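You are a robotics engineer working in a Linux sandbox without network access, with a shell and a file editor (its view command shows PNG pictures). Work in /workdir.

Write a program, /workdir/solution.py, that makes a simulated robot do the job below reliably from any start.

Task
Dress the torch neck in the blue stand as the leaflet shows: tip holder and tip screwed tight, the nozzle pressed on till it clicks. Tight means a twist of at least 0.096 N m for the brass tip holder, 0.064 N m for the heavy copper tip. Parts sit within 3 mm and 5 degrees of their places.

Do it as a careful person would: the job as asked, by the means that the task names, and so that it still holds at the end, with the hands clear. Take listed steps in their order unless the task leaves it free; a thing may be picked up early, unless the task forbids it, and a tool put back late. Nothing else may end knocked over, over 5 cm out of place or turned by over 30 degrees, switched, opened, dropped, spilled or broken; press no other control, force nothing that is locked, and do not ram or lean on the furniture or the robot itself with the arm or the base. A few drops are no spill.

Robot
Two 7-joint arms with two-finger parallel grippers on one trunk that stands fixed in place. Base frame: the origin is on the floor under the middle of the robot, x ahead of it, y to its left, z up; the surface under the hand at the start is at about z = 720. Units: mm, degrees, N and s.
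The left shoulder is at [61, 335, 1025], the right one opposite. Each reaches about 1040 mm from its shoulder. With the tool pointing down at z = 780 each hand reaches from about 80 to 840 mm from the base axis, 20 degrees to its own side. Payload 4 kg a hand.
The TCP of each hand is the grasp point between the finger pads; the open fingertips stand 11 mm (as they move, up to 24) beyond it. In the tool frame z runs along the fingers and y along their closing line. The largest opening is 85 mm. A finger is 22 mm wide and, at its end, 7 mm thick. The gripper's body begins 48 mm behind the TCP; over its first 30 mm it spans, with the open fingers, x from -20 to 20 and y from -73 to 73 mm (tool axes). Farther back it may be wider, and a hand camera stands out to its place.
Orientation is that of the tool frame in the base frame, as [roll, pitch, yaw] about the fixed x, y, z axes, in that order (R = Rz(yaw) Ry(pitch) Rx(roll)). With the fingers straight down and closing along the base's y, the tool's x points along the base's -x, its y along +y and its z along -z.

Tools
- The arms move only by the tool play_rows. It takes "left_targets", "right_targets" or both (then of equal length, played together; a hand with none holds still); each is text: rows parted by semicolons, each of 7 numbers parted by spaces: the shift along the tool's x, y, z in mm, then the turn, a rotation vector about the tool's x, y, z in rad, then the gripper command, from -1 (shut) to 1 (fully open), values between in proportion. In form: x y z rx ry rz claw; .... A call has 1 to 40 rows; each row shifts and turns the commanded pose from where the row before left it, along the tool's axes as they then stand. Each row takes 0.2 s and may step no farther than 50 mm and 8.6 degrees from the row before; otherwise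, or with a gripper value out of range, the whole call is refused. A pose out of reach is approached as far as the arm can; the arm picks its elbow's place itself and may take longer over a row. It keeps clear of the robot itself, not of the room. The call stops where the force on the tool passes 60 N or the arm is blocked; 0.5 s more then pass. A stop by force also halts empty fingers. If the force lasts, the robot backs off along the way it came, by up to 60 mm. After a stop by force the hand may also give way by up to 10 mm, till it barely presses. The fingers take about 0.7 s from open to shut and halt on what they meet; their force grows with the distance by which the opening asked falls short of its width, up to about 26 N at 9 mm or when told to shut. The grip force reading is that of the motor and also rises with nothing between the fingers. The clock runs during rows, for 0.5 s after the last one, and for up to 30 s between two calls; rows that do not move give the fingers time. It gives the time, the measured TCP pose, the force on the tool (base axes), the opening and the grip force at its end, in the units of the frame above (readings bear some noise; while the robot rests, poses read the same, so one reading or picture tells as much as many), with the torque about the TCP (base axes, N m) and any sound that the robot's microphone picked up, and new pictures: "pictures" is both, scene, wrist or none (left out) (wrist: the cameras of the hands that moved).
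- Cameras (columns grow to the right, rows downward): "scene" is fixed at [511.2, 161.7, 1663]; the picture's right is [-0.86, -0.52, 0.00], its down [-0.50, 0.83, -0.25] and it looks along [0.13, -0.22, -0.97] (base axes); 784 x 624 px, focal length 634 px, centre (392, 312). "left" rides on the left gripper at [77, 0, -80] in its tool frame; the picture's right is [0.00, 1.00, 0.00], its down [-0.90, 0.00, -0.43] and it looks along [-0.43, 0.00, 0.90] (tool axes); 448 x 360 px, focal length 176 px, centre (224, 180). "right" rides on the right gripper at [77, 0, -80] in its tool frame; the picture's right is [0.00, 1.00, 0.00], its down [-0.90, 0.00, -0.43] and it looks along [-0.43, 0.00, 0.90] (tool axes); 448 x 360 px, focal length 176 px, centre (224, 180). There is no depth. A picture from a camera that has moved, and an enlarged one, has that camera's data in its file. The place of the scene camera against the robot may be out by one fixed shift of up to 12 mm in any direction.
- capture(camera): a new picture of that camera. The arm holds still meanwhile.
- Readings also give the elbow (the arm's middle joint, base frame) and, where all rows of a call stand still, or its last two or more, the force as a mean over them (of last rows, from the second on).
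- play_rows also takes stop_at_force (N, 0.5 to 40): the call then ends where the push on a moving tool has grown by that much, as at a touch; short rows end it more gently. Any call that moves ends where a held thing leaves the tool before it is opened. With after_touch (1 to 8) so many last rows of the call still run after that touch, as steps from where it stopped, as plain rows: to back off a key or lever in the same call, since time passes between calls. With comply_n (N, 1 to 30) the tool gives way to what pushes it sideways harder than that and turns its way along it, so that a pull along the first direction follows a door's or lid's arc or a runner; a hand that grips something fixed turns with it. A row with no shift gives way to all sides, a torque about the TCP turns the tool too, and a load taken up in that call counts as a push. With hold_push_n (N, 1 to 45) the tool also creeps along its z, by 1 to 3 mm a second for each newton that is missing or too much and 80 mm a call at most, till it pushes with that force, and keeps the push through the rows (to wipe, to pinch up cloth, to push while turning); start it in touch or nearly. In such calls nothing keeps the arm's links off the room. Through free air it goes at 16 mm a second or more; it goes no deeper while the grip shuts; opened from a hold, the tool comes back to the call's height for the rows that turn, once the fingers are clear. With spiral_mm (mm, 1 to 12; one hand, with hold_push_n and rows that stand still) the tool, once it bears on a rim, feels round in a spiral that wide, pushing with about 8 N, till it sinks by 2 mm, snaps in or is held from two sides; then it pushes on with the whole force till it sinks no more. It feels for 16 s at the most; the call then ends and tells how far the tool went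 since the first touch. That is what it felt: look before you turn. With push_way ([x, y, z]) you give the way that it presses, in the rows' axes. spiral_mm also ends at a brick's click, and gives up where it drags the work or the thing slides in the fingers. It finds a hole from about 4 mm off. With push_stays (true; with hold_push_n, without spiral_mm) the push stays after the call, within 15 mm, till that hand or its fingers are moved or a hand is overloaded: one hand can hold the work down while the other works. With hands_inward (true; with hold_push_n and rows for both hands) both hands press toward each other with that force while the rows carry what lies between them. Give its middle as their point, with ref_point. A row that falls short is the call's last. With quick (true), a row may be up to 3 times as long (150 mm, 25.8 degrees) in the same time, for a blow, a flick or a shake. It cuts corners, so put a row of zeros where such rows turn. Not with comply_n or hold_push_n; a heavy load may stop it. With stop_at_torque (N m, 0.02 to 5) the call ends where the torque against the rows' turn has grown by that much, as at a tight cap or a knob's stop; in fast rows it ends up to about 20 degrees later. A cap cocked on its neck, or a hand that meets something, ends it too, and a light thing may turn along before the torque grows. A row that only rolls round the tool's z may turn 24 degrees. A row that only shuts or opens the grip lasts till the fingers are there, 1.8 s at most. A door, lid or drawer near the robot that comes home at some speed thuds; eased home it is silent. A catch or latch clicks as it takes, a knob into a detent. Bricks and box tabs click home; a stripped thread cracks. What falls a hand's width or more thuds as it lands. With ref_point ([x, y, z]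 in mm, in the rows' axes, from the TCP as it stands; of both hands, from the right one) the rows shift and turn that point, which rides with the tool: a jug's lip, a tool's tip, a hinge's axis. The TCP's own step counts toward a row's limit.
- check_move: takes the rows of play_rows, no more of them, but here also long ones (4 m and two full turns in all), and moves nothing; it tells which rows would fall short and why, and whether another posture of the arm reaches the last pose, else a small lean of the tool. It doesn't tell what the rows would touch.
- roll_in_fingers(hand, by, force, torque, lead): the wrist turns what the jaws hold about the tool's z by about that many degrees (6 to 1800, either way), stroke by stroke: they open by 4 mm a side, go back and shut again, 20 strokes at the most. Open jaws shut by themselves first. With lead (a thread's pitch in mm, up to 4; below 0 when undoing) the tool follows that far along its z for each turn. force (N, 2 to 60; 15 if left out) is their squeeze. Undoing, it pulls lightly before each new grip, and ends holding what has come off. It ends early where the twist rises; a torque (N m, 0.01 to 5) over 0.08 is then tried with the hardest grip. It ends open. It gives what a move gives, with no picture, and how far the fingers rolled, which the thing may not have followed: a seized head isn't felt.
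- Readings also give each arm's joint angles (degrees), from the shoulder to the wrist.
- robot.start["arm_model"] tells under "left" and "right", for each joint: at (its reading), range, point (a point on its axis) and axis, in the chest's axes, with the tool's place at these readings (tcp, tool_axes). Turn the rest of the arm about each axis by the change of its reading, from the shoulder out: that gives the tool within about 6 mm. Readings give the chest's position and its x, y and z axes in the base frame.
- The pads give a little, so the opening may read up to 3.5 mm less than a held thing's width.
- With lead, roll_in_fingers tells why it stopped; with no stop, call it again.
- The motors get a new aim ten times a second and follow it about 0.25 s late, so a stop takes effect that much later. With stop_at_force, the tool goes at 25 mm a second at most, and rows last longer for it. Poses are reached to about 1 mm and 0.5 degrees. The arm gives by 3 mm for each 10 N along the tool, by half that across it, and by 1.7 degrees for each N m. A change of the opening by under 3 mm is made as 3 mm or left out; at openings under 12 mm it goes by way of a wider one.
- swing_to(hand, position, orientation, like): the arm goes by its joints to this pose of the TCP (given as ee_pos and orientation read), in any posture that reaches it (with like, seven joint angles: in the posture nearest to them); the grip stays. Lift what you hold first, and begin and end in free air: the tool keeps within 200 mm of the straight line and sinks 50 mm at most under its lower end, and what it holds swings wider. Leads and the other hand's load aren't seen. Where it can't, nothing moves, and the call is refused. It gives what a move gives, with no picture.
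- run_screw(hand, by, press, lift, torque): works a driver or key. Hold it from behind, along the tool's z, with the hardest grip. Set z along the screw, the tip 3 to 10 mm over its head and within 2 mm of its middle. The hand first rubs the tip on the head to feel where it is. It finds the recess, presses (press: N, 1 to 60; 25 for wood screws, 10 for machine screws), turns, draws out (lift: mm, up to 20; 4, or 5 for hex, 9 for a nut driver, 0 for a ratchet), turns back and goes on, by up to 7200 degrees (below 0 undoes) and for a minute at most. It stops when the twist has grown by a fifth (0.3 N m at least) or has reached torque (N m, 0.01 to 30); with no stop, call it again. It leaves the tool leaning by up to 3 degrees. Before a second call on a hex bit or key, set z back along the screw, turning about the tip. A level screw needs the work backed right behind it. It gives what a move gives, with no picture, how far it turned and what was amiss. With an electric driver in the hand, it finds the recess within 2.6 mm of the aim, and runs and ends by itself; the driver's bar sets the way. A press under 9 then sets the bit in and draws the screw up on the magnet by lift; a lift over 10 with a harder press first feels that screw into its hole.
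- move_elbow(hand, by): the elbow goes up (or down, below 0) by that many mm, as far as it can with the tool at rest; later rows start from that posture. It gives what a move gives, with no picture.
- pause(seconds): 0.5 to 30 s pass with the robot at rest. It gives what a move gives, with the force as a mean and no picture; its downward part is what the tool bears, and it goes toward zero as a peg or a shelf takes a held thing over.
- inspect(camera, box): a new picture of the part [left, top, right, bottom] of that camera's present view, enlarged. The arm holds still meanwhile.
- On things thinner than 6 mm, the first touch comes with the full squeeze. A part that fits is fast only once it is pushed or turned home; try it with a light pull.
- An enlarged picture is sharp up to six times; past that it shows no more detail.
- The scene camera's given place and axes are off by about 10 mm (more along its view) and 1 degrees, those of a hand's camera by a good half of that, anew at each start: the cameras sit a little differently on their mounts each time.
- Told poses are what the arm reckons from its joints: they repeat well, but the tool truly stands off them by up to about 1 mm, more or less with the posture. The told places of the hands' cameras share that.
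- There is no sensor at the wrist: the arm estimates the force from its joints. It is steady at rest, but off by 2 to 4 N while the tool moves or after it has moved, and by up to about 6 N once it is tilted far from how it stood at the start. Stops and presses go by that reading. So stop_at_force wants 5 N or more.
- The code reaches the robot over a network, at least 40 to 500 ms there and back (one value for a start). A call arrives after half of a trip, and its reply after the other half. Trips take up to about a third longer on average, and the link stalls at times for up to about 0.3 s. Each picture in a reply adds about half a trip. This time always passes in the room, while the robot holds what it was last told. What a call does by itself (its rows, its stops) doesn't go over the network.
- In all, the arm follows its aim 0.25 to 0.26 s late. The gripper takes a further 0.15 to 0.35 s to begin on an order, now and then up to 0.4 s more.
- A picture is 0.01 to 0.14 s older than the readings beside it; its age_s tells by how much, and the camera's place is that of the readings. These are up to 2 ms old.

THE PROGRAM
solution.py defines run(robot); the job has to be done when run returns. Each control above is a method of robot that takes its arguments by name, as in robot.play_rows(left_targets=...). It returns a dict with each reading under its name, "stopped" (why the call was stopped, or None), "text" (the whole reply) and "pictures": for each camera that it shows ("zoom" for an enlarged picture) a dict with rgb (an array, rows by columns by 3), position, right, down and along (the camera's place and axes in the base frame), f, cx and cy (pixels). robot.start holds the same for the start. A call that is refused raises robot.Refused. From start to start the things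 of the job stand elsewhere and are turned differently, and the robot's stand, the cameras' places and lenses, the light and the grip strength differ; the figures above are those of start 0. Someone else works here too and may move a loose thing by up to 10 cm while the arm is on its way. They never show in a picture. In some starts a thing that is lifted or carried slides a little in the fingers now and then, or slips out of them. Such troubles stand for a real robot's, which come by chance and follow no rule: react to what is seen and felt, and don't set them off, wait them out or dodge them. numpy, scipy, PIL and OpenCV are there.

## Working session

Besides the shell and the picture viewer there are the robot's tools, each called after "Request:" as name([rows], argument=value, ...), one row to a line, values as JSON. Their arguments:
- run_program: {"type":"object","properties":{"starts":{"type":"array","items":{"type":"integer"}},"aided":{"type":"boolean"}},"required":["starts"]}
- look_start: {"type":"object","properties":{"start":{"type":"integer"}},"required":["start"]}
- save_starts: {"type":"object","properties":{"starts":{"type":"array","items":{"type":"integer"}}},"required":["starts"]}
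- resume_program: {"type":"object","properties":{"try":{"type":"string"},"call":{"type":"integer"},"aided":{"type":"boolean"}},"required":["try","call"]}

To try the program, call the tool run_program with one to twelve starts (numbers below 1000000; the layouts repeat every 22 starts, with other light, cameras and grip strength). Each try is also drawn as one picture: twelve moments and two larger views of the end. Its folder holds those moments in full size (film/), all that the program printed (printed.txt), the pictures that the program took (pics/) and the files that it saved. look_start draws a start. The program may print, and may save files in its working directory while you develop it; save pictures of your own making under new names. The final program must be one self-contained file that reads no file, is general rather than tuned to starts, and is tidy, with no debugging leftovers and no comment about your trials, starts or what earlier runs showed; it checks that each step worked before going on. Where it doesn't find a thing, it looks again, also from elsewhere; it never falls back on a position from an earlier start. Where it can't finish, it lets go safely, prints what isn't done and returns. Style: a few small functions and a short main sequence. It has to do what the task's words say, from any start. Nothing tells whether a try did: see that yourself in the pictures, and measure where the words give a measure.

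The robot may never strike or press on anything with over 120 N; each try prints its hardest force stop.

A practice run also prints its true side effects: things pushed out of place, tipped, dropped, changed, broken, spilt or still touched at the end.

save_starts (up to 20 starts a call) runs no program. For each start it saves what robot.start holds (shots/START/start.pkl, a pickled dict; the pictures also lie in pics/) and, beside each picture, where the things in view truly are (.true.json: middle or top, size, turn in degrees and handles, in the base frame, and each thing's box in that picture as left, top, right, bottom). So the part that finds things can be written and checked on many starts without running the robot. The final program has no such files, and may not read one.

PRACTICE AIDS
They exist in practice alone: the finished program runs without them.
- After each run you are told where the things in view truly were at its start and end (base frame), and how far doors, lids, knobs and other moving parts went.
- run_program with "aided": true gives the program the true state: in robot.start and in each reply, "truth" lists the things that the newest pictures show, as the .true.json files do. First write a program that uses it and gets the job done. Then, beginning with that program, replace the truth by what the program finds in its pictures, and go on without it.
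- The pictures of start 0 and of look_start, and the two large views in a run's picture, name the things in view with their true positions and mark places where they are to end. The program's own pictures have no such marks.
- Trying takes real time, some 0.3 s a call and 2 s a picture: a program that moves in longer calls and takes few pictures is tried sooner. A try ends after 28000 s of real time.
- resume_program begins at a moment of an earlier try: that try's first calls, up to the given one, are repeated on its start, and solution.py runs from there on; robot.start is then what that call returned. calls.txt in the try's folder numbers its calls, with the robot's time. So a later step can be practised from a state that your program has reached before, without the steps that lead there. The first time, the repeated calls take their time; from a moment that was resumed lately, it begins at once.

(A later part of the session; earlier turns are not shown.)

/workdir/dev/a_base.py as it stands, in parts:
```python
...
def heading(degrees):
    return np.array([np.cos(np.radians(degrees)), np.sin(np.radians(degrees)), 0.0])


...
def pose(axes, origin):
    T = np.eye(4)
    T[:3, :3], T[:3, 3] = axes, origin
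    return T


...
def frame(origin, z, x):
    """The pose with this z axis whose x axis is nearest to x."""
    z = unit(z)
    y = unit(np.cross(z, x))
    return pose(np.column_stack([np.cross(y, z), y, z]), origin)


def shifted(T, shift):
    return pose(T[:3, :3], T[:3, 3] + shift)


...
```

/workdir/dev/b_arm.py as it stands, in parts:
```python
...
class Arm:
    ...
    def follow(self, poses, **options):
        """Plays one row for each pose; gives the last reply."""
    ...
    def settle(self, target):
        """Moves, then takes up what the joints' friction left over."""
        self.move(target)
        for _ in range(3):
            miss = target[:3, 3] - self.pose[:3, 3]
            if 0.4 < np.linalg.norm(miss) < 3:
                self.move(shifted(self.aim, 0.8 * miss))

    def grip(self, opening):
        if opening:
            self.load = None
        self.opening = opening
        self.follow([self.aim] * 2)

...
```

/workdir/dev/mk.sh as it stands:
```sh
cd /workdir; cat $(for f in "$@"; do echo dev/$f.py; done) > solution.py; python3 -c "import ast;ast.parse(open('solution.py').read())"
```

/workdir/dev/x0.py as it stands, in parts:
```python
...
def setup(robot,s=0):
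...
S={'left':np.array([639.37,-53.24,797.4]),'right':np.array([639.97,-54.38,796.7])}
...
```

Request:
resume_program(try="010_start0", call=86, aided=true)

```text
start 0: the program ran to its end; ended at 524 s after 224 calls; force stops 0; side effects: none; picture: runs/027_start0/film.png
truly, at the start (base frame, mm): blue torch neck stand middle [615.0, -71.0, 774.0], turned 36.0 degrees; red neck insulator middle [572.0, 68.0, 726.0], turned -129.0 degrees; steel nozzle spring middle [660.0, 49.0, 725.0], turned -152.0 degrees; white gas diffuser middle [590.0, -386.0, 728.0], turned 157.0 degrees; brass tip holder middle [650.0, 135.0, 740.0], turned -5.0 degrees; heavy copper tip middle [519.0, -343.0, 726.0], turned -24.0 degrees; conical nozzle middle [667.0, -236.0, 745.0], turned -145.0 degrees; small spares board middle [665.0, -284.0, 734.0], turned -83.0 degrees; small parts board middle [680.0, 155.0, 729.0], turned -86.0 degrees
truly, at the end (base frame, mm): blue torch neck stand middle [615.0, -71.0, 774.0], turned 36.0 degrees; red neck insulator middle [640.0, -53.0, 804.0], turned -130.0 degrees; steel nozzle spring middle [640.0, -53.0, 815.0], turned -154.0 degrees; white gas diffuser middle [590.0, -386.0, 728.0], turned 157.0 degrees; brass tip holder middle [639.0, -53.0, 835.0], turned 140.0 degrees; heavy copper tip middle [519.0, -343.0, 726.0], turned -24.0 degrees; conical nozzle middle [667.0, -236.0, 745.0], turned -145.0 degrees; small parts board middle [680.0, 155.0, 729.0], turned -86.0 degrees; small spares board middle [665.0, -284.0, 734.0], turned -83.0 degrees; torch neck leaflet middle [953.0, -165.0, 853.0], turned -107.0 degrees; folded blue t-shirt middle [677.0, 417.0, 749.0], turned -89.0 degrees;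 folded blue t-shirt middle [682.0, 422.0, 729.0], turned -91.0 degrees
time: 257.2
left_ee_pos: [556.6, 15.5, 845.5]
left_orientation: [170.4, -88.5, -29.9]
left_force: [0.0, -3.8, 1.1]
left_mean force: [0.1, -3.74, 1.1]
left_ft_torque: [0.05, 0.26, 0.64]
left_width: 32.4
left_finger_force: 0.1
left_joint angles: [-1.9, 81.8, -30.8, 128.1, 30.2, -95.7, 40.0]
left_elbow: [476.1, 350.1, 1088.0]
right_ee_pos: [639.9, -54.1, 859.6]
right_orientation: [-179.8, -0.3, 17.8]
right_force: [2.6, -0.6, 0.8]
right_mean force: [2.61, -0.59, 0.81]
right_ft_torque: [0.03, 0.32, -0.02]
right_width: 20.7
right_finger_force: 0.0
right_joint angles: [23.5, 54.6, -4.4, 54.0, 3.7, 71.1, -9.5]
right_elbow: [376.0, -198.1, 1269.0]
chest position: [-0.1, -0.1, 1024.8]
chest axes: [[1.0, 0.0, 0.0], [0.0, 1.0, 0.0], [0.0, 0.0, 1.0]]
rest .5 [-0.02, -0.03, -0.02, -0.02, -0.02, -0.02] rest 2 [-0.02, -0.03, -0.02, -0.02, -0.02] [156.0]
round 12.9 25.8 before [-0.07] held [0.06, -0.03, -0.04, -0.05] open [-0.06, -0.04, -0.06, -0.06] 0.04 [153.0]
round 12.9 25.8 before [0.01] held [-0.07, -0.07, -0.07, -0.08] open [-0.09, -0.08, -0.09, -0.08] 0.012 
round 12.9 25.8 before [0.01] held [0.05, -0.03, -0.02, -0.03] open [-0.04, -0.04, -0.04, -0.03] 0.03 
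round 12.9 25.7 before [-0.16] held [-0.06, -0.06, -0.06, -0.06] open [-0.07, -0.06, -0.07, -0.06] 0.005 [152.0]
round 12.9 25.9 before [-0.12] held [-0.12, -0.18, -0.16, -0.17] open [-0.17, -0.18, -0.17, -0.18] 0.017 
round 12.9 25.7 before [-0.04] held [-0.06, -0.09, -0.07, -0.09] open [-0.13, -0.12, -0.11, -0.13] 0.045 
hex 6 18.9 18.4 before [-0.21] held [-0.18, -0.21, -0.22, -0.21] open [-0.1, -0.09, -0.09, -0.09] -0.112 
hex 12 18.9 17.2 before [-0.18] held [-0.06, -0.06, -0.05, -0.02] open [-0.06, -0.07, -0.06, -0.07] 0.018 
hex 18 18.9 16.8 before [-0.07] held [0.01, 0.0, -0.01, -0.01] open [-0.09, -0.08, -0.08, -0.08] 0.08 
hex 24 19.1 16.8 before [-0.14] held [0.08, 0.0, -0.01, 0.02] open [-0.1, -0.1, -0.1, -0.09] 0.12 
hex 32 19.6 17.7 before [-0.09] held [0.32, 0.22, 0.26, 0.25] open [-0.03, -0.03, -0.03, -0.01] 0.288 
hex 40 19.6 18.9 before [-0.1] held [0.26, 0.18, 0.18, 0.2] open [-0.03, -0.03, -0.03, -0.04] 0.238 
hex 52 19.6 19.6 before [0.0] held [0.09, 0.02, 0.01, 0.02] open [-0.06, -0.06, -0.07, -0.05] 0.095 
[140.0]
```

```bash
cd /workdir/dev; cat > t6.py <<'E'

def run(robot):
    robot,L,R=setup(robot)
    L.other,R.other=R,L
    tz=lambda r: r['right_ft_torque'][2]
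    def yaw():
        robot.capture(camera='left');return [t['yaw'] for t in robot.truth if 'holder' in t['name']][0]
    R.grip(24)
    a0=np.degrees(np.arctan2(R.pose[1,0],R.pose[0,0]))
    at=lambda a,h: frame(S['right']+Z*(h+24),-Z,heading(a0+a))
    for k,(step,opt) in enumerate([(8,{})]*3+[(16,dict(quick=True))]*3+[(24,dict(quick=True))]*3):
        R.settle(at(0,38));R.grip(0)
        c=tz(R.follow([at(-a,38) for a in range(step,49,step)],**opt))
        R.grip(20)
        print('round',step,round(c-tz(robot.last),3),yaw() if k%3==2 else '')
    R.grip(28);y0=yaw();s=-15+(y0-152)
    for d in (3,6,8,10,12,14,17,20):
        R.settle(at(s,38));R.settle(at(s,25.5));R.grip(0);w0=R.width
        n=int(d/8)+1
        c=tz(R.follow([shifted(at(s-d*(i+1)/n,0),R.aim[:3,3]-at(0,0)[:3,3]) for i in range(n)]));c2=tz(robot.pause(seconds=.5));w=R.width
        R.grip(28);o=tz(robot.last)
        print('hex',d,w0,w,round(c-o,3),round(c2-o,3),yaw())
E
sh mk.sh a_base b_arm c_fit dbg x0 t6
```

```text
(no output)
```

Request:
resume_program(try="010_start0", call=86, aided=true)

```text
start 0: the program ran to its end; ended at 419 s after 144 calls; force stops 0; side effects: none; picture: runs/028_start0/film.png
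truly, at the start (base frame, mm): blue torch neck stand middle [615.0, -71.0, 774.0], turned 36.0 degrees; red neck insulator middle [572.0, 68.0, 726.0], turned -129.0 degrees; steel nozzle spring middle [660.0, 49.0, 725.0], turned -152.0 degrees; white gas diffuser middle [590.0, -386.0, 728.0], turned 157.0 degrees; brass tip holder middle [650.0, 135.0, 740.0], turned -5.0 degrees; heavy copper tip middle [519.0, -343.0, 726.0], turned -24.0 degrees; conical nozzle middle [667.0, -236.0, 745.0], turned -145.0 degrees; small spares board middle [665.0, -284.0, 734.0], turned -83.0 degrees; small parts board middle [680.0, 155.0, 729.0], turned -86.0 degrees
truly, at the end (base frame, mm): blue torch neck stand middle [615.0, -71.0, 774.0], turned 36.0 degrees; red neck insulator middle [640.0, -53.0, 804.0], turned -130.0 degrees; steel nozzle spring middle [640.0, -53.0, 815.0], turned -154.0 degrees; white gas diffuser middle [590.0, -386.0, 728.0], turned 157.0 degrees; brass tip holder middle [639.0, -53.0, 835.0], turned 140.0 degrees; heavy copper tip middle [519.0, -343.0, 726.0], turned -24.0 degrees; conical nozzle middle [667.0, -236.0, 745.0], turned -145.0 degrees; small parts board middle [680.0, 155.0, 729.0], turned -86.0 degrees; small spares board middle [665.0, -284.0, 734.0], turned -83.0 degrees; torch neck leaflet middle [953.0, -165.0, 853.0], turned -107.0 degrees; folded blue t-shirt middle [677.0, 417.0, 749.0], turned -89.0 degrees; folded blue t-shirt middle [682.0, 422.0, 729.0], turned -91.0 degrees
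round 8 0.04 
round 8 0.03 
round 8 0.05 150.0
round 16 0.02 
round 16 0.09 
round 16 0.04 148.0
round 24 0.01 
round 24 0.04 
round 24 0.03 148.0
hex 3 17.2 16.8 0.11 0.1 146.0
hex 6 17.2 16.8 0.15 0.11 143.0
hex 8 17.7 16.8 0.15 0.11 141.0
hex 10 17.9 17.2 0.29 0.21 140.0
hex 12 17.9 17.2 0.36 0.33 140.0
hex 14 17.9 17.7 0.38 0.36 140.0
hex 17 17.9 17.9 0.28 0.3 140.0
hex 20 17.9 18.4 0.28 0.21 140.0
```

```bash
cd /workdir/runs/026_start2; ls pics | sed -n '50,110p' | grep json | tr '\n' ' '; sed -n '76,116p' calls.txt | grep -n inspect | head -20 | tr '\n' ' '
```

```text
038_zoom.json 039_zoom.json 044_zoom.json 048_zoom.json 052_zoom.json 056_zoom.json 062_zoom.json 065_zoom.json 072_zoom.json 079_zoom.json 083_zoom.json 088_zoom.json 093_zoom.json 1000_zoom.json 1001_zoom.json 1008_zoom.json 1009_zoom.json 100_zoom.json 1010_zoom.json 1011_zoom.json 1012_zoom.json 1013_zoom.json 1014_zoom.json 1015_zoom.json 1016_zoom.json 1017_zoom.json 1018_zoom.json 1019_zoom.json 1024_zoom.json 1026_zoom.json 4:79 150.5 s inspect 7:82 155.8 s inspect 10:85 159.3 s inspect 13:88 164.8 s inspect 16:91 173.7 s inspect 19:94 178.1 s inspect 23:98 192.0 s inspect 28:103 207.0 s inspect 32:107 276.6 s inspect 36:111 285.2 s inspect 40:115 293.8 s inspect 
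```

```bash
cd /workdir; ls dev; wc -l dev/*.py; cat dev/a_base.py dev/b_arm.py
```

```text
a_base.py
b.sh
b_arm.py
c_fit.py
d_parts.py
dbg.py
dbg2.py
e_obst.py
f_plan.py
g_find.py
h_do.py
last.sh
lint.py
mk.sh
mont.py
mounts0.pkl
mounts1.pkl
mounts10.pkl
mounts11.pkl
mounts2.pkl
mounts3.pkl
mounts4.pkl
mounts5.pkl
mounts6.pkl
mounts7.pkl
mounts8.pkl
mounts9.pkl
off.py
old25
ov.py
poses.pkl
t1.py
t2.py
t3.py
t4.py
t5.py
t6.py
x0.py
  112 dev/a_base.py
  231 dev/b_arm.py
  213 dev/c_fit.py
   99 dev/d_parts.py
   20 dev/dbg.py
   52 dev/dbg2.py
   34 dev/e_obst.py
  107 dev/f_plan.py
  179 dev/g_find.py
  342 dev/h_do.py
   11 dev/lint.py
   12 dev/mont.py
   18 dev/off.py
   15 dev/ov.py
   43 dev/t1.py
   28 dev/t2.py
   41 dev/t3.py
   34 dev/t4.py
   47 dev/t5.py
   22 dev/t6.py
   21 dev/x0.py
 1681 total
from collections import namedtuple
from contextlib import suppress
from functools import cache
from typing import NamedTuple

import cv2
import numpy as np
from scipy.spatial import cKDTree
from scipy.spatial.transform import Rotation

X, Y, Z = np.eye(3)
TABLE = 720.0
CLEAR = 895.0                           # above this height a hand passes over everything on the table
ARM, HAND = 735.0, 309.5                # shoulder to wrist, stretched; wrist to TCP
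FINGERTIP = 24.0                        # beyond the TCP, at the openings used here
CAMERA = np.array([[0, -0.9025, -0.4307, 77], [1, 0, 0, 0], [0, -0.4307, 0.9025, -80], [0, 0, 0, 1]])


class Trouble(Exception):
    """A step did not work out."""


class Lost(Exception):
    """Something is nowhere to be found."""


# ---------------------------------------------------------------- geometry

def unit(v):
    return v / np.linalg.norm(v, axis=-1, keepdims=True)


def turn(vector):
    return Rotation.from_rotvec(vector).as_matrix()


def rotvec(matrix):
    return Rotation.from_matrix(matrix).as_rotvec()


def euler(T):
    """Roll, pitch and yaw in degrees; also where the x axis stands upright."""
    yaw = np.arctan2(T[1, 0], T[0, 0])
    R = turn(-yaw * Z) @ T[:3, :3]
    return np.degrees([np.arctan2(-R[1, 2], R[1, 1]), np.arctan2(-R[2, 0], R[0, 0]), yaw]).tolist()


def heading(degrees):
    return np.array([np.cos(np.radians(degrees)), np.sin(np.radians(degrees)), 0.0])


def angle(a, b):
    return np.degrees(np.arccos(np.clip(unit(a) @ unit(b), -1, 1)))


def pose(axes, origin):
    T = np.eye(4)
    T[:3, :3], T[:3, 3] = axes, origin
    return T


def spin(axis, degrees):
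    return pose(turn(axis * np.radians(degrees)), 0)


def frame(origin, z, x):
    """The pose with this z axis whose x axis is nearest to x."""
    z = unit(z)
    y = unit(np.cross(z, x))
    return pose(np.column_stack([np.cross(y, z), y, z]), origin)


def shifted(T, shift):
    return pose(T[:3, :3], T[:3, 3] + shift)


def along(T, shift):
    """The pose shifted along its own axes."""
    return shifted(T, T[:3, :3] @ shift)


def apply(T, points):
    return points @ T[:3, :3].T + T[:3, 3]


def line(start, end, step):
    """Poses that lead straight from one pose to another."""
    shift, about = end[:3, 3] - start[:3, 3], rotvec(end[:3, :3] @ start[:3, :3].T)
    count = int(max(np.linalg.norm(shift) / step, np.degrees(np.linalg.norm(about)) / 8)) + 1
    return [pose(turn(about * t) @ start[:3, :3], start[:3, 3] + shift * t) for t in np.arange(1, count + 1) / count]


def block(x, y, z, spacing):
    """Points that fill a box."""
    ranges = [np.linspace(a, b, int((b - a) / spacing) + 2) for a, b in (x, y, z)]
    return np.stack(np.meshgrid(*ranges), -1).reshape(-1, 3)


@cache
def fingers(opening):
    """Points that fill the two fingers, in the tool frame."""
    inner = opening / 2
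    one = np.vstack([block((-9, 9), (inner, inner + 7.5), (FINGERTIP - 2, FINGERTIP), 4),
                     block((-11, 11), (inner, inner + 7.5), (0, FINGERTIP - 3), 5),
                     block((-10, 10), (inner + 8, inner + 14), (-12, FINGERTIP - 7), 7),
                     block((-14, 14), (inner, inner + 27), (-40, -14), 10)])
    return np.vstack([one, one * [1, -1, 1]])


BODY = np.vstack([block((-20, 20), (-68, 68), (-85, -42), 15), block((-50, 40), (-40, 40), (-120, -78), 20),
                  block((60, 92), (-16, 16), (-105, -72), 16), block((-46, 70), (-48, 48), (-160, -115), 25),
                  block((-46, 46), (-46, 46), (-HAND, -160), 40)])


# ---------------------------------------------------------------- arms

class Arm:
    """One arm: its readings, its kinematics, its moves and its camera."""

    def __init__(self, robot, name):
        self.robot, self.name = robot, name
        self.side = 1 if name == "left" else -1
        model = robot.start["arm_model"][name]
        chest = np.array(robot.start["chest position"])
        self.zero = np.radians(model["at"])
        self.limits = np.radians(model["range"])
        self.pivots = np.array(model["point"]) + chest
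        self.axes = unit(np.array(model["axis"]))
        tool = np.array(model["tool_axes"])
        self.tool = frame(np.array(model["tcp"]) + chest, tool[2], tool[0])
        self.lens = robot.start["pictures"][name]
        self.mount = np.eye(4)          # the camera's true pose in its told one
        self.white = np.zeros(2)        # the chroma that the camera gives the grey table
        self.load = None                # points of the held part, in the tool frame
        self.grasp = None               # how it was picked up
        self.clear = CLEAR
        self.other, self.parked = None, True
        self.read(robot.start)
        self.aim, self.opening = self.pose, 85.0

    def read(self, reply):
        get = lambda key: np.array(reply[f"{self.name}_{key}"], float)
        axes = Rotation.from_euler("xyz", get("orientation"), degrees=True).as_matrix()
        self.pose = pose(axes, get("ee_pos"))
        self.joints = np.radians(get("joint angles"))
        self.force, self.width = get("force"), float(get("width"))
        if reply.get("stopped"):
            self.aim = self.pose
        if self.load is not None and (self.width < 6 or "left the tool" in (reply["stopped"] or "")):
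            self.load = None
            raise Trouble("the part slipped out of the fingers")
        return reply

    def forward(self, joints):
        """The tool pose, its Jacobian and the elbow."""
        turns = turn(self.axes * (joints - self.zero)[:, None])
        T, pivots, axes = np.eye(4), [], []
        for R, pivot, axis in zip(turns, self.pivots, self.axes):
            pivots.append(apply(T, pivot))
            axes.append(T[:3, :3] @ axis)
            T = T @ pose(R, pivot - R @ pivot)
        T = T @ self.tool
        return T, np.vstack([np.cross(axes, T[:3, 3] - pivots).T / 300, np.transpose(axes)]), pivots[3]

    def descend(self, target, joints, easing=0):
        """Joint angles for a pose, found from the given ones and clear of the joints' ends, or None."""
        rest, weight = joints.copy(), np.array([1, 1, 2, 0, 0.2, 0.2, 0])
        low, high = (self.limits + np.radians([10, -10])).T
        low[3] = np.radians(18)
        for step in range(easing + 25):
            T, J, _ = self.forward(joints)
            miss = np.r_[(target[:3, 3] - T[:3, 3]) / 300, rotvec(target[:3, :3] @ T[:3, :3].T)]
            if step > easing and np.linalg.norm(miss) < 0.002:
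                return joints
            inverse = J.T @ np.linalg.inv(J @ J.T + 0.0005 * np.eye(6))
            change = inverse @ miss + (np.eye(7) - inverse @ J) @ (weight * (rest - joints)) * 0.3 * (step < easing)
            joints = joints + change / max(1, np.abs(change).max() / 0.4)
            if step < easing:
                joints[6] = (joints[6] + np.pi) % (2 * np.pi) - np.pi
            joints = np.clip(joints, low, high)
        return None

    def outward(self, point):
        """The level direction from the shoulder to a point."""
        return unit((point - self.pivots[1]) * [1, 1, 0])

    def spare_reach(self, target):
        return ARM - np.linalg.norm(apply(target, -HAND * Z) - self.pivots[1])

    def is_easy(self, joints):
        """Whether a posture has the wrist unflipped and the elbow up and not out to the side."""
        if joints is None:
            return False
        x, y, z = self.forward(joints)[2]
        return joints[1] > 0 and abs(joints[4]) < 2 and z > 1000 and (x > 330 or abs(y) < 430)

    def solve(self, target):
        """An easy posture for a pose, or None."""
        if self.spare_reach(target) < 0:
            return None
        for swivel, wrist in ((0, 70), (-35, 70), (35, 70), (0, -50)):
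            joints = np.radians([-15, 50, swivel, 70, 20, wrist, 0])
            T = self.forward(joints)[0]
            joints[6] = np.arctan2(target[:3, 0] @ T[:3, 1], target[:3, 0] @ T[:3, 0]) * self.side
            joints = self.descend(target, joints, easing=15)
            if self.is_easy(joints):
                return joints
        return None

    def reaches(self, *targets):
        return all(self.spare_reach(T) > 15 and self.solve(T) is not None for T in targets)

    def follow(self, poses, **options):
        """Plays one row for each pose; gives the last reply."""
        claw = np.clip(self.opening / 42.5 - 1, -1, 1)
        for first in range(0, len(poses), 40):
            part = poses[first:first + 40]
            steps = [np.linalg.inv(a) @ b for a, b in zip([self.aim] + part, part)]
            text = "; ".join(" ".join(f"{v:.5f}" for v in [*T[:3, 3], *rotvec(T[:3, :3]), claw]) for T in steps)
            self.aim = part[-1]
            reply = self.read(self.robot.play_rows(**{f"{self.name}_targets": text}, pictures="none", **options))
            if reply["stopped"]:
                return reply
            if np.linalg.norm(self.pose[:3, 3] - self.aim[:3, 3]) > 25:
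                self.aim = self.pose
                raise Trouble(f"the {self.name} arm fell short")
        return reply

    def move(self, target, step=30.0):
        if np.abs(target - self.aim).max() > 0.001 and self.follow(line(self.aim, target, step))["stopped"]:
            raise Trouble(f"the {self.name} arm met something")

    def move_over(self, target, step=15.0):
        """Rises to the target's height first, if it is higher."""
        self.move(shifted(self.aim, Z * max(0, target[2, 3] - self.aim[2, 3])))
        self.move(target, step)

    def feel(self, target, force, step=4.0):
        """Moves until a touch; tells whether there was one."""
        return bool(self.follow(line(self.aim, target, step), stop_at_force=force)["stopped"])

    def settle(self, target):
        """Moves, then takes up what the joints' friction left over."""
        self.move(target)
        for _ in range(3):
            miss = target[:3, 3] - self.pose[:3, 3]
            if 0.4 < np.linalg.norm(miss) < 3:
                self.move(shifted(self.aim, 0.8 * miss))

    def grip(self, opening):
        if opening:
            self.load = None
        self.opening = opening
        self.follow([self.aim] * 2)

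    def hop(self, joints, target=None):
        """One short swing to a posture."""
        target = self.forward(joints)[0] if target is None else target
        self.aim = self.pose
        self.read(self.robot.swing_to(hand=self.name, position=target[:3, 3].tolist(),
                                      orientation=euler(target), like=np.degrees(joints).tolist()))
        if np.linalg.norm(self.pose[:3, 3] - target[:3, 3]) > 10:
            self.aim = self.pose
            raise Trouble(f"the {self.name} arm was held up")
        self.aim = target

    def cleared(self, T):
        """The pose, lifted clear of everything on the table and drawn back into reach."""
        points = np.vstack([fingers(max(self.opening, self.width)), BODY] + [self.load] * (self.load is not None))
        return self.drawn_in(shifted(T, Z * max(0, self.clear - apply(T, points)[:, 2].min())))

    def drawn_in(self, T):
        for _ in range(60):
            if self.spare_reach(T) < 15:
                T = shifted(T, -4 * self.outward(apply(T, -HAND * Z)))
        return T

    def swing(self, target):
        """Rises, and goes over everything on the table to above the target."""
        start, end = self.cleared(self.aim), self.cleared(target)
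        last = self.solve(end)
        if last is None:
            raise Trouble(f"the {self.name} arm can't reach {target[:3, 3].round()}")
        if not self.other.parked:
            self.other.park()
        self.parked = False
        self.move(start)
        first = self.joints
        count = int(np.abs((last - first) * [1, 1, 1, 1, 0.7, 1, 0.35]).max() / 0.6) + 1
        for t in np.arange(1, count) / count:
            guess = first + (last - first) * t
            T = self.cleared(pose(self.forward(guess)[0][:3, :3], (start + (end - start) * t)[:3, 3]))
            joints = self.descend(T, guess)
            self.hop(joints if self.is_easy(joints) else guess, T)
        self.hop(last, end)

    def unfold(self):
        """From any posture into the one that the other moves start from."""
        if self.joints[1] < 0:
            self.read(self.robot.move_elbow(hand=self.name, by=200))
            for shoulder in (self.joints[0], 0):
                self.hop(np.r_[shoulder, 0, shoulder, np.radians([90, 0, 90]), self.joints[6]])
        self.park()

    def park(self):
        self.swing(frame(np.array([480, 400 * self.side, 1000]), -Z, X))
        self.parked = True

    def leaning(self, places, local, lean=15):
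        """Tool poses, all turned alike and leaning outward, that bring a point of the tool to each of the places."""
        upright = frame(0, -Z, self.outward(np.mean(places, axis=0)))
        for lean in range(lean, 70, 5):
            T = upright @ spin(Y, lean)
            poses = [shifted(T, place - apply(T, local)) for place in places]
            if min(map(self.spare_reach, poses)) > 35:
                break
        return poses

    def zoom(self, box):
        return self.robot.inspect(camera=self.name, box=[float(v) for v in box])["pictures"]["zoom"]

    def look(self, target, half):
        """An enlarged picture that shows about half mm to each side of the target."""
        self.read(self.robot.pause(seconds=0.5))
        local = apply(np.linalg.inv(self.pose @ CAMERA @ self.mount), target)
        size, f = np.array(self.lens["rgb"].shape[1::-1]), self.lens["f"]
        reach = size * np.clip(half * f / local[2] / size[1], 1 / 12, 1 / 2)
        middle = np.clip(local[:2] / local[2] * f + [self.lens["cx"], self.lens["cy"]], reach, size - reach)
        return View(self.zoom([*middle - reach, *middle + reach]), self)

    def panorama(self):
        """All that the camera sees beyond the fingers, put together from enlarged pictures."""
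        self.read(self.robot.pause(seconds=0.5))
        tile = np.tile(self.lens["rgb"].shape[1::-1], 2) / 4
        tiles = [[self.zoom(tile * [c, r, c + 1, r + 1]) for c in range(4)] for r in range(3)]
        rows = [joined([tile["rgb"] for tile in row]).swapaxes(0, 1) for row in tiles]
        view = View({**tiles[0][0], "rgb": joined(rows).swapaxes(0, 1)}, self)
        chroma = view.chroma()[::8, ::8].reshape(-1, 2)
        grey = np.median(chroma, axis=0)
        for _ in range(3):
            grey = np.median(chroma[(np.abs(chroma - grey) < 0.15).all(1)], axis=0)
        self.white = self.white + grey * (not self.white.any())
        return view
```

```bash
cd /workdir; cat dev/c_fit.py dev/d_parts.py dev/e_obst.py
```

```text
# ---------------------------------------------------------------- shapes and pictures

class Shape:
    """A turned part: its outline and bore as (height, radius), the circles that show as edges, a hexagon at its foot."""

    def __init__(self, outline, rims, bore=((0, 0),), hexagon=0.0):
        self.outline, self.bore = np.array(outline, float), np.array(bore, float)
        self.rims, self.hexagon = rims, hexagon
        self.low, self.high = self.outline[[0, -1], 0]
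        self.middle = Z * (self.low + self.high) / 2

    def contains(self, points, margin=0.0):
        x, y, z = np.moveaxis(points, -1, 0)
        radius = np.hypot(x, y)
        if self.hexagon:
            flats = radius * np.cos((np.arctan2(y, x) + np.pi / 6) % (np.pi / 3) - np.pi / 6)
            radius = np.where(z < self.hexagon, flats, radius)
        return ((z > self.low - margin) & (z < self.high + margin) & (radius < np.interp(z, *self.outline.T) + margin)
                & (radius >= np.interp(z, *self.bore.T) - margin))

    def surface(self):
        """Points all over the part's outside."""
        heights = np.linspace(self.low, self.high, int((self.high - self.low) / 2) + 2)
        return np.array([heading(a) * np.interp(z, *self.outline.T) + Z * z for z in heights for a in range(0, 360, 20)])

    def edges(self, eye, spacing):
        """Points on the edges that an eye (in the part's frame) can see, and their directions."""
        points, tangents = [], []

        def straight(a, b):
            count = max(int(np.linalg.norm(b - a) / spacing), 1)
            points.append(a + (b - a) * ((np.arange(count) + 0.5) / count)[:, None])
            tangents.append(np.tile(unit(b - a), (count, 1)))

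        for z, r in self.rims:
            t = np.linspace(0, 2 * np.pi, int(2 * np.pi * r / spacing), endpoint=False)
            points.append(np.column_stack([r * np.cos(t), r * np.sin(t), np.full_like(t, z)]))
            tangents.append(np.column_stack([-np.sin(t), np.cos(t), 0 * t]))
        for (z0, r0), (z1, r1) in zip(self.outline, self.outline[1:]):
            if z1 - z0 < 1.5 or (self.hexagon and z1 <= self.hexagon):
                continue
            ratio = (r0 + (r1 - r0) / (z1 - z0) * (eye[2] - z0)) / max(np.hypot(*eye[:2]), 1e-6)
            for sign in (-1, 1) if abs(ratio) < 1 else ():
                out = heading(np.degrees(np.arctan2(eye[1], eye[0]) + sign * np.arccos(ratio)))
                straight(out * r0 + Z * z0, out * r1 + Z * z1)
        for k in range(6 if self.hexagon else 0):
            a, b = (heading(60 * k + d) * self.outline[0, 1] / np.cos(np.pi / 6) for d in (30, 90))
            for start, end in ((a, b), (a + Z * self.hexagon, b + Z * self.hexagon), (a, a + Z * self.hexagon)):
                straight(start, end)
        points, tangents = np.vstack(points), np.vstack(tangents)
        rays = unit(eye - points)
        seen = ~self.contains(points[:, None] + rays[:, None] * 0.5 * 1.2 ** np.arange(28)[:, None], -0.12).any(1)
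        seen &= np.abs((rays * tangents).sum(1)) < 0.95
        return points[seen], tangents[seen]


class View:
    """A picture with its camera; the camera's pose follows the arm's present idea of its mount."""

    def __init__(self, picture, arm):
        self.arm, self.rgb = arm, np.ascontiguousarray(picture["rgb"], np.float32)
        self.told = frame(np.array(picture["position"], float), np.array(picture["along"]), np.array(picture["right"]))
        self.f, self.centre = picture["f"], np.array([picture["cx"], picture["cy"]]) - 0.5
        self.size = np.array(self.rgb.shape[1::-1])
        self.image = cv2.GaussianBlur(np.log(self.rgb + 25), (0, 0), 0.9)
        self.slopes = cv2.Sobel(self.image, -1, 1, 0) / 8, cv2.Sobel(self.image, -1, 0, 1) / 8
        self.grain = float(np.median(np.linalg.norm(np.dstack(self.slopes), axis=2))) + 0.002
        self.maps = {}

    @property
    def camera(self):
        return self.told @ self.arm.mount

    def project(self, points):
        local = apply(np.linalg.inv(self.camera), points)
        return local[..., :2] / local[..., 2:] * self.f + self.centre

    def rays(self, pixels):
        local = np.concatenate([(pixels - self.centre) / self.f, np.ones(pixels.shape[:-1] + (1,))], -1)
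        return unit(local @ self.camera[:3, :3].T)

    def scale(self, point):
        """Pixels to the millimetre at a point."""
        return self.f / ((point - self.camera[:3, 3]) @ self.camera[:3, 2])

    def sharpness(self, slopes, nx, ny):
        """How clearly these slopes show an edge with this normal, from 0 to 1."""
        over = ((slopes[0] * nx + slopes[1] * ny) ** 2).sum(-1)
        along = ((slopes[1] * nx - slopes[0] * ny) ** 2).sum(-1)
        clean = np.sqrt(np.maximum(over - 3 * along, 0))
        return clean / (clean + 5 * self.grain)

    def strength(self, pixels, normals):
        """The same at these pixels (points by samples), for each point's normal."""
        return self.sharpness([sample(s, pixels) for s in self.slopes], normals[:, None, :1], normals[:, None, 1:])

    def outline(self, shape, T, spacing=0.8):
        """The part's edges in this picture: points, their directions, pixels and normals."""
        points, tangents = shape.edges(apply(np.linalg.inv(T), self.camera[:3, 3]), spacing)
        points, tangents = apply(T, points), tangents @ T[:3, :3].T
        pixels = self.project(points)
        normals = unit(self.project(points + 0.1 * tangents) - pixels)[:, ::-1] * [1, -1]
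        return points, tangents, pixels, normals

    def chroma(self):
        """Red against green and green against blue, as they differ from the table's grey."""
        chroma = -np.diff(self.image, axis=2)
        return chroma - self.arm.white

    def shows(self, colour):
        """Where the picture has a colour, given as bounds of its chroma."""
        chroma = self.chroma()
        return ((chroma > colour[0]) & (chroma < colour[1])).all(2).astype(np.float32)

    def directions(self, colour):
        """At half size and a little spread: the edges in eight directions that border on a colour."""
        if colour not in self.maps:
            near = cv2.dilate(self.shows(colour), np.ones((5, 5)))
            maps = [self.sharpness(self.slopes, *heading(22.5 * k)[:2].astype(np.float32)) * near for k in range(8)]
            maps = [cv2.dilate(m, np.ones((3, 3)))[::2, ::2] for m in maps]
            self.maps[colour] = [np.pad(np.maximum(m, 0.7 * cv2.dilate(m, np.ones((3, 3)))), BORDER) for m in maps]
        return self.maps[colour]

    def match(self, shape, colour, T, shifts):
        """How well the part's edges lie on the picture's, for each shift of its pose."""
        _, _, pixels, normals = self.outline(shape, T, 2.5)
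        middle = apply(T, shape.middle)
        offsets = np.clip(np.round((pixels - self.project(middle)) / 2).astype(int), -BORDER, BORDER)
        cells = np.round(np.clip(self.project(middle + shifts), 0, self.size - 2) / 2).astype(int) + BORDER
        low, high, maps = cells.min(0), cells.max(0) + 1, self.directions(colour)
        kinds = np.round(np.arctan2(normals[:, 1], normals[:, 0]) * 8 / np.pi).astype(int) % 8
        sides = (offsets * np.array([heading(22.5 * k)[:2] for k in kinds])).sum(1) > 0
        halves = [sum(maps[k][low[1] + y:high[1] + y, low[0] + x:high[0] + x] for (x, y), k in zip(offsets[side], kinds[side]))
                  for side in (sides, ~sides)]
        return 2 * np.sqrt(halves[0] * halves[1])[tuple((cells - low).T[::-1])] / len(kinds)


BORDER = 100


def joined(tiles):
    """Pictures side by side, each as bright as its neighbour where they meet."""
    whole = np.float32(tiles[0])
    for tile in tiles[1:]:
        whole = np.hstack([whole, tile * np.median((whole[:, -1] + 1) / (tile[:, 0] + 1.0))])
    return whole * np.mean(tiles) / whole.mean()


def sample(image, pixels):
    pixels = np.ascontiguousarray(pixels, np.float32)
    return cv2.remap(image, pixels, None, cv2.INTER_LINEAR, borderMode=cv2.BORDER_CONSTANT)


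def best_shift(view, shape, T, reach):
    """The shift in pixels, by up to reach mm, that lays the part's edges best on the picture's."""
    _, _, pixels, normals = view.outline(shape, T, 2.0)
    scale = view.scale(T[:3, 3])
    steps = np.arange(-reach * scale, reach * scale + 1, max(1.5, reach * scale / 35))
    shifts = np.stack(np.meshgrid(steps, steps), -1).reshape(-1, 2)
    return shifts[view.strength(pixels[:, None] + shifts, normals).mean(0).argmax()]


def edge_planes(view, shape, T, reach, shift):
    """The part's edge points; for each the plane (camera axes) in which the picture shows that edge, and a weight."""
    points, tangents, pixels, normals = view.outline(shape, T)
    pixels, rows = pixels + shift, np.arange(len(points))
    steps = np.linspace(-1, 1, 25) * max(reach * view.scale(T[:3, 3]), 2.0)
    strength = view.strength(pixels[:, None] + normals[:, None] * steps[:, None], normals)
    peaks = (strength[:, 1:-1] >= strength[:, :-2]) & (strength[:, 1:-1] > strength[:, 2:])
    best = (strength[:, 1:-1] * peaks * (1 - 0.7 * np.linspace(-1, 1, 25)[1:-1] ** 2)).argmax(1) + 1
    before, top, after = (strength[rows, best + k] for k in (-1, 0, 1))
    offset = steps[best] + np.clip((after - before) / (4 * top - 2 * (before + after) + 1e-9), -1, 1) * np.diff(steps)[0]
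    planes = unit(np.cross(view.rays(pixels + normals * offset[:, None]), tangents)) @ view.camera[:3, :3]
    inside = ((pixels > 1) & (pixels < view.size - 2)).all(1)
    return apply(np.linalg.inv(T), points[inside]), planes[inside], (top * peaks[rows, best - 1])[inside]


def fit(views, shape, T, search=0.0, slack=(30, 30, 30), tilt=(1, 1, 1), axes=np.eye(3), mount=None,
        reaches=(2.5, 1.5, 1.0, 0.7, 0.5, 0.35, 0.3)):
    """Moves the pose T until the part's edges lie on the pictures' edges; gives the pose and the share of edges met.

    slack (mm) and tilt (rad) tell how far T is likely to be off along and about the axes. With mount, that arm's
    camera mount is found too.
    """
    first, own = T, np.outer(T[:3, 2], T[:3, 2])
    prior = np.diag(0.25 / np.r_[np.ones(6), 7, 7, 7, 0.012, 0.012, 0.012] ** 2)
    prior[:3, :3] = axes / np.square(slack) @ axes.T / 4
    prior[3:6, 3:6] = (np.eye(3) - own) @ (axes / np.square(tilt) @ axes.T / 4) @ (np.eye(3) - own) + own
    shifts = [best_shift(view, shape, T, search) if search else 0.0 for view in views]
    for reach in reaches:
        matches = [edge_planes(view, shape, T, reach, shift) for view, shift in zip(views, shifts)]
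        for spread in (5.0 if search else reach, reach, reach / 2):
            rows, misses = [], []
            for view, (points, planes, _) in zip(views, matches):
                points, camera = apply(T, points), view.camera
                local, normals = apply(np.linalg.inv(camera), points), planes @ camera[:3, :3].T
                rows.append(np.hstack([normals, np.cross(points - T[:3, 3], normals),
                                       -np.hstack([planes, np.cross(local, planes)]) * (view.arm is mount)]))
                misses.append((planes * local).sum(1))
            J, miss, weight = np.vstack(rows), np.concatenate(misses), np.concatenate([m[2] for m in matches])
            trust = weight / (1 + (miss / spread) ** 2) ** 2
            known = mount.mount if mount else np.eye(4)
            off = np.r_[(T - first)[:3, 3], rotvec(T[:3, :3] @ first[:3, :3].T), known[:3, 3], rotvec(known[:3, :3])]
            hessian = J.T @ (J * trust[:, None]) + prior
            hessian[3:6, 3:6] += np.outer(T[:3, 2], T[:3, 2]) * (0 if shape.hexagon else 1e6)
            change = -np.linalg.solve(hessian, J.T @ (trust * miss) + prior @ off)
            T = pose(turn(change[3:6]) @ T[:3, :3], T[:3, 3] + change[:3])
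            if mount:
                mount.mount = known @ pose(turn(change[9:]), change[6:9])
        search, shifts = 0.0, [0.0] * len(views)
    return T, float(np.sum(np.minimum(weight / 0.45, 1) * (np.abs(miss) < 0.3)) / max(len(miss), 1))


# ---------------------------------------------------------------- the parts

class Part(NamedTuple):
    """A part of the torch. Heights on the part count from its foot, heights on the neck from the collar."""
    name: str
    shape: Shape
    colour: tuple                       # bounds of its chroma
    poses: list                         # the ways in which it can stand, lie or lean
    zone: tuple                         # the heights between which it can be gripped
    hem: float                          # the fingers stay above this height, to set it on
    entry: float                        # once it is this low on the neck, it has found its way
    perch: float                        # where it rests when let go of
    seat: float                         # where it sits in the end
    thread: tuple = None                # the fingertips' height for turning it, the lead, the twist to stop at


def ring(radius, height, bore, chamfer):
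    inside = [(0, bore + chamfer), (chamfer, bore), (height - chamfer, bore), (height, bore + chamfer)]
    outside = [(0, radius), (height, radius)]
    return Shape(outside, outside + inside, inside)


def resting(tilts, step, around=360):
    """Orientations with the axis at these tilts from upright, for headings a step apart."""
    return [spin(Z, h) @ spin(X, t) for t in tilts for h in range(0, around, step if t % 180 else 360)]


def piled(stack, shape, height):
    """The shape of the stack with one more part on it."""
    outline = shape.outline + [height, 0]
    levels = np.unique(np.r_[stack.outline[:, 0], outline[:, 0], outline[[0, -1], 0] + [-0.01, 0.01], stack.high + 0.01])
    radii = np.maximum(*(np.interp(levels, *one.T, left=0, right=0) for one in (stack.outline, outline)))
    return Shape(np.column_stack([levels, radii])[radii > 0], stack.rims + [(z + height, r) for z, r in shape.rims])


ANY, GREY, BLUE = ((-9, -9), (9, 9)), ((-0.1, -0.1), (0.1, 0.1)), ((-0.5, -0.7), (-0.12, -0.3))
RED, BRASS, COPPER = ((0.35, -0.1), (1, 0.17)), ((0.03, 0.4), (0.34, 0.8)), ((0.3, 0.2), (0.7, 0.55))
RINGS = resting([0, 25], 60) + resting([50], 20) + resting([90], 15, 180)
STUD = Shape([(-6, 13.5), (0, 13.5), (0.01, 7), (22, 7), (23.4, 4.95), (29, 4.95), (31.6, 4)],
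             [(0, 13.5), (0, 7), (29, 4.95), (31.6, 4)])
HOLDER = Shape([(0, 8.5), (12, 8.5), (12.01, 6.2), (30, 6.2)],
               [(0, 4.6), (12.01, 6.2), (20, 6.2), (30, 6.1), (29.5, 3.9)], [(0, 4.6), (29.4, 3.9), (30, 4.9)], 12)
TIP = Shape([(0, 2.6), (3, 3.6), (8, 3.6), (8.01, 5.85), (30, 5.85), (38, 3.2)], [(0, 2.6), (8.01, 5.85), (38, 3.2)])
NOZZLE = Shape([(0, 13.45), (55, 13.45), (83.7, 10.2)],
               [(0, 13.45), (0, 9.8), (12.6, 13.45), (83.7, 10.2), (83.7, 7.7)], [(0, 9.8), (55, 9.8), (83.7, 7.7)])
PARTS = [
    Part("insulator", ring(10.05, 11.8, 7.2, 1.1), RED, RINGS, (0, 11.8), 0, 20, 0, 0),
    Part("spring", ring(9.55, 9.8, 7.3, 0.9), GREY, RINGS, (0, 9.8), 0, 24, 12, 12),
    Part("holder", HOLDER, BRASS, resting([0, 65, 96, 118], 10), (13, 30), 13, 30.2, 29, 23, (25.5, 1.5, 0.15)),
    Part("diffuser", ring(9.6, 16, 6.7, 0.5), GREY, RINGS, (0, 16), 0, 47, 35, 35),
    Part("tip", TIP, COPPER, resting([72, 90, 108], 8), (8, 30), 5.5, 51.2, 50, 45, (57, 1.25, 0.12)),
    Part("nozzle", NOZZLE, GREY, resting([0, 90], 5) + resting([79, 101], 12), (0, 55), 20, 44, 0, 0),
]


# ---------------------------------------------------------------- searching pictures

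def matches(views, shape, colour, poses, places):
    """For each orientation the best of the places, with its score; the best first."""
    middle, found = places.mean(0), []
    for T in poses:
        T = shifted(T, middle - apply(T, shape.middle))
        scores = np.mean([view.match(shape, colour, T, places - middle) for view in views], axis=0)
        found.append((scores.max(), shifted(T, places[scores.argmax()] - middle)))
    return sorted(found, key=lambda item: -item[0])


def best_of(fits):
    return max(fits, key=lambda found: found[1])


def best_fit(views, shape, guesses):
    """The best fit from these poses, and then from small changes to it."""
    best = best_of(fit(views, shape, T) for T in guesses)
    middle = apply(best[0], shape.middle)
    for change in [spin(axis, by) for axis in (X, Y) for by in (-7, 7)] + [spin(Z, by) for by in (-20, 20)]:
        for rise in (-2, 2):
            T = best[0] @ change
            best = best_of([best, fit(views, shape, shifted(T, middle + rise * Z - apply(T, shape.middle)))])
    return best


def candidates(view, shape, colour, poses, height, likely):
    """The places at a height, among the likely ones, where a panorama shows something like this shape, with scores."""
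    found, square = [], block((-40, 40), (-40, 40), (0, 0), 1.2)[::2]
    for x in range(520, 960, 80):
        for y in view.camera[1, 3] + np.arange(-320, 321, 80):
            places = square + [x, y, height]
            places = places[likely(places)]
            if len(places):
                found += matches([view], shape, colour, poses, places)
    distinct = []
    for score, T in sorted(found, key=lambda item: -item[0])[:3000]:
        place = apply(T, shape.middle)
        if all(np.linalg.norm(place - other) > 20 for _, other in distinct):
            distinct.append((score, place))
    return distinct[:6]


def edge_points(view, others):
    """The points in space at which this view's edges also show in the other views."""
    slopes = np.dstack(view.slopes)
    size, fine = (slopes ** 2).sum(2), (slopes * (slopes - cv2.GaussianBlur(slopes, (0, 0), 2.5))).sum(2)
    pixels, eye = np.argwhere((fine > 0.42 * size) & (fine > 3 * view.grain ** 2))[:20000, ::-1], view.camera[:3, 3]
    heights, rays = np.arange(TABLE - 3, 870, 1.5), view.rays(pixels)[:, None]
    points = eye + rays * ((heights - eye[2]) / rays[..., 2])[..., None]
    own = np.dstack([sample(s, pixels[:, None]) for s in view.slopes])
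    likeness = []
    for other in others:
        seen = np.dstack([sample(s, other.project(points)) for s in other.slopes])
        likeness.append(np.maximum(2 * (own * seen).sum(2) / (own ** 2 + seen ** 2).sum(2), 0))
    score = np.average(np.sort(likeness, axis=0), axis=0, weights=np.minimum(np.arange(len(others)) + 1, 2)) - 0.001 * (heights - TABLE)
    return points[np.arange(len(points)), score.argmax(1)][score.max(1) > 0.75]


def relief(views):
    """Points on the edges of all that stands on the table in these views."""
    points = np.vstack([edge_points(view, [other for other in views if other is not view]) for view in views])
    squeezed = points * [1, 1, 0.6]
    return points[(cKDTree(squeezed).query_ball_point(squeezed, 2.5, return_length=True) >= 18) & (points[:, 2] > TABLE + 4)]


def obstacles(points, shape, T):
    """The space under these points, less the part itself, as a tree to measure distances in."""
    local = apply(np.linalg.inv(T), points)
    beside = np.hypot(local[:, 0], local[:, 1]) > np.interp(local[:, 2], *shape.outline.T) + 3.5
    points = points[beside | (local[:, 2] < shape.low - 3) | (local[:, 2] > shape.high + 3)]
    points = points[points[:, 2] > apply(T, shape.surface())[:, 2].min() + 6.5]
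    cells = np.unique(np.round(points / 2) * 2, axis=0) - 3 * Z
    filled = np.vstack([cells[cells[:, 2] - depth >= TABLE] - depth * Z for depth in range(0, 200, 2)] + [0 * Z])
    return cKDTree(np.unique(filled, axis=0))
```

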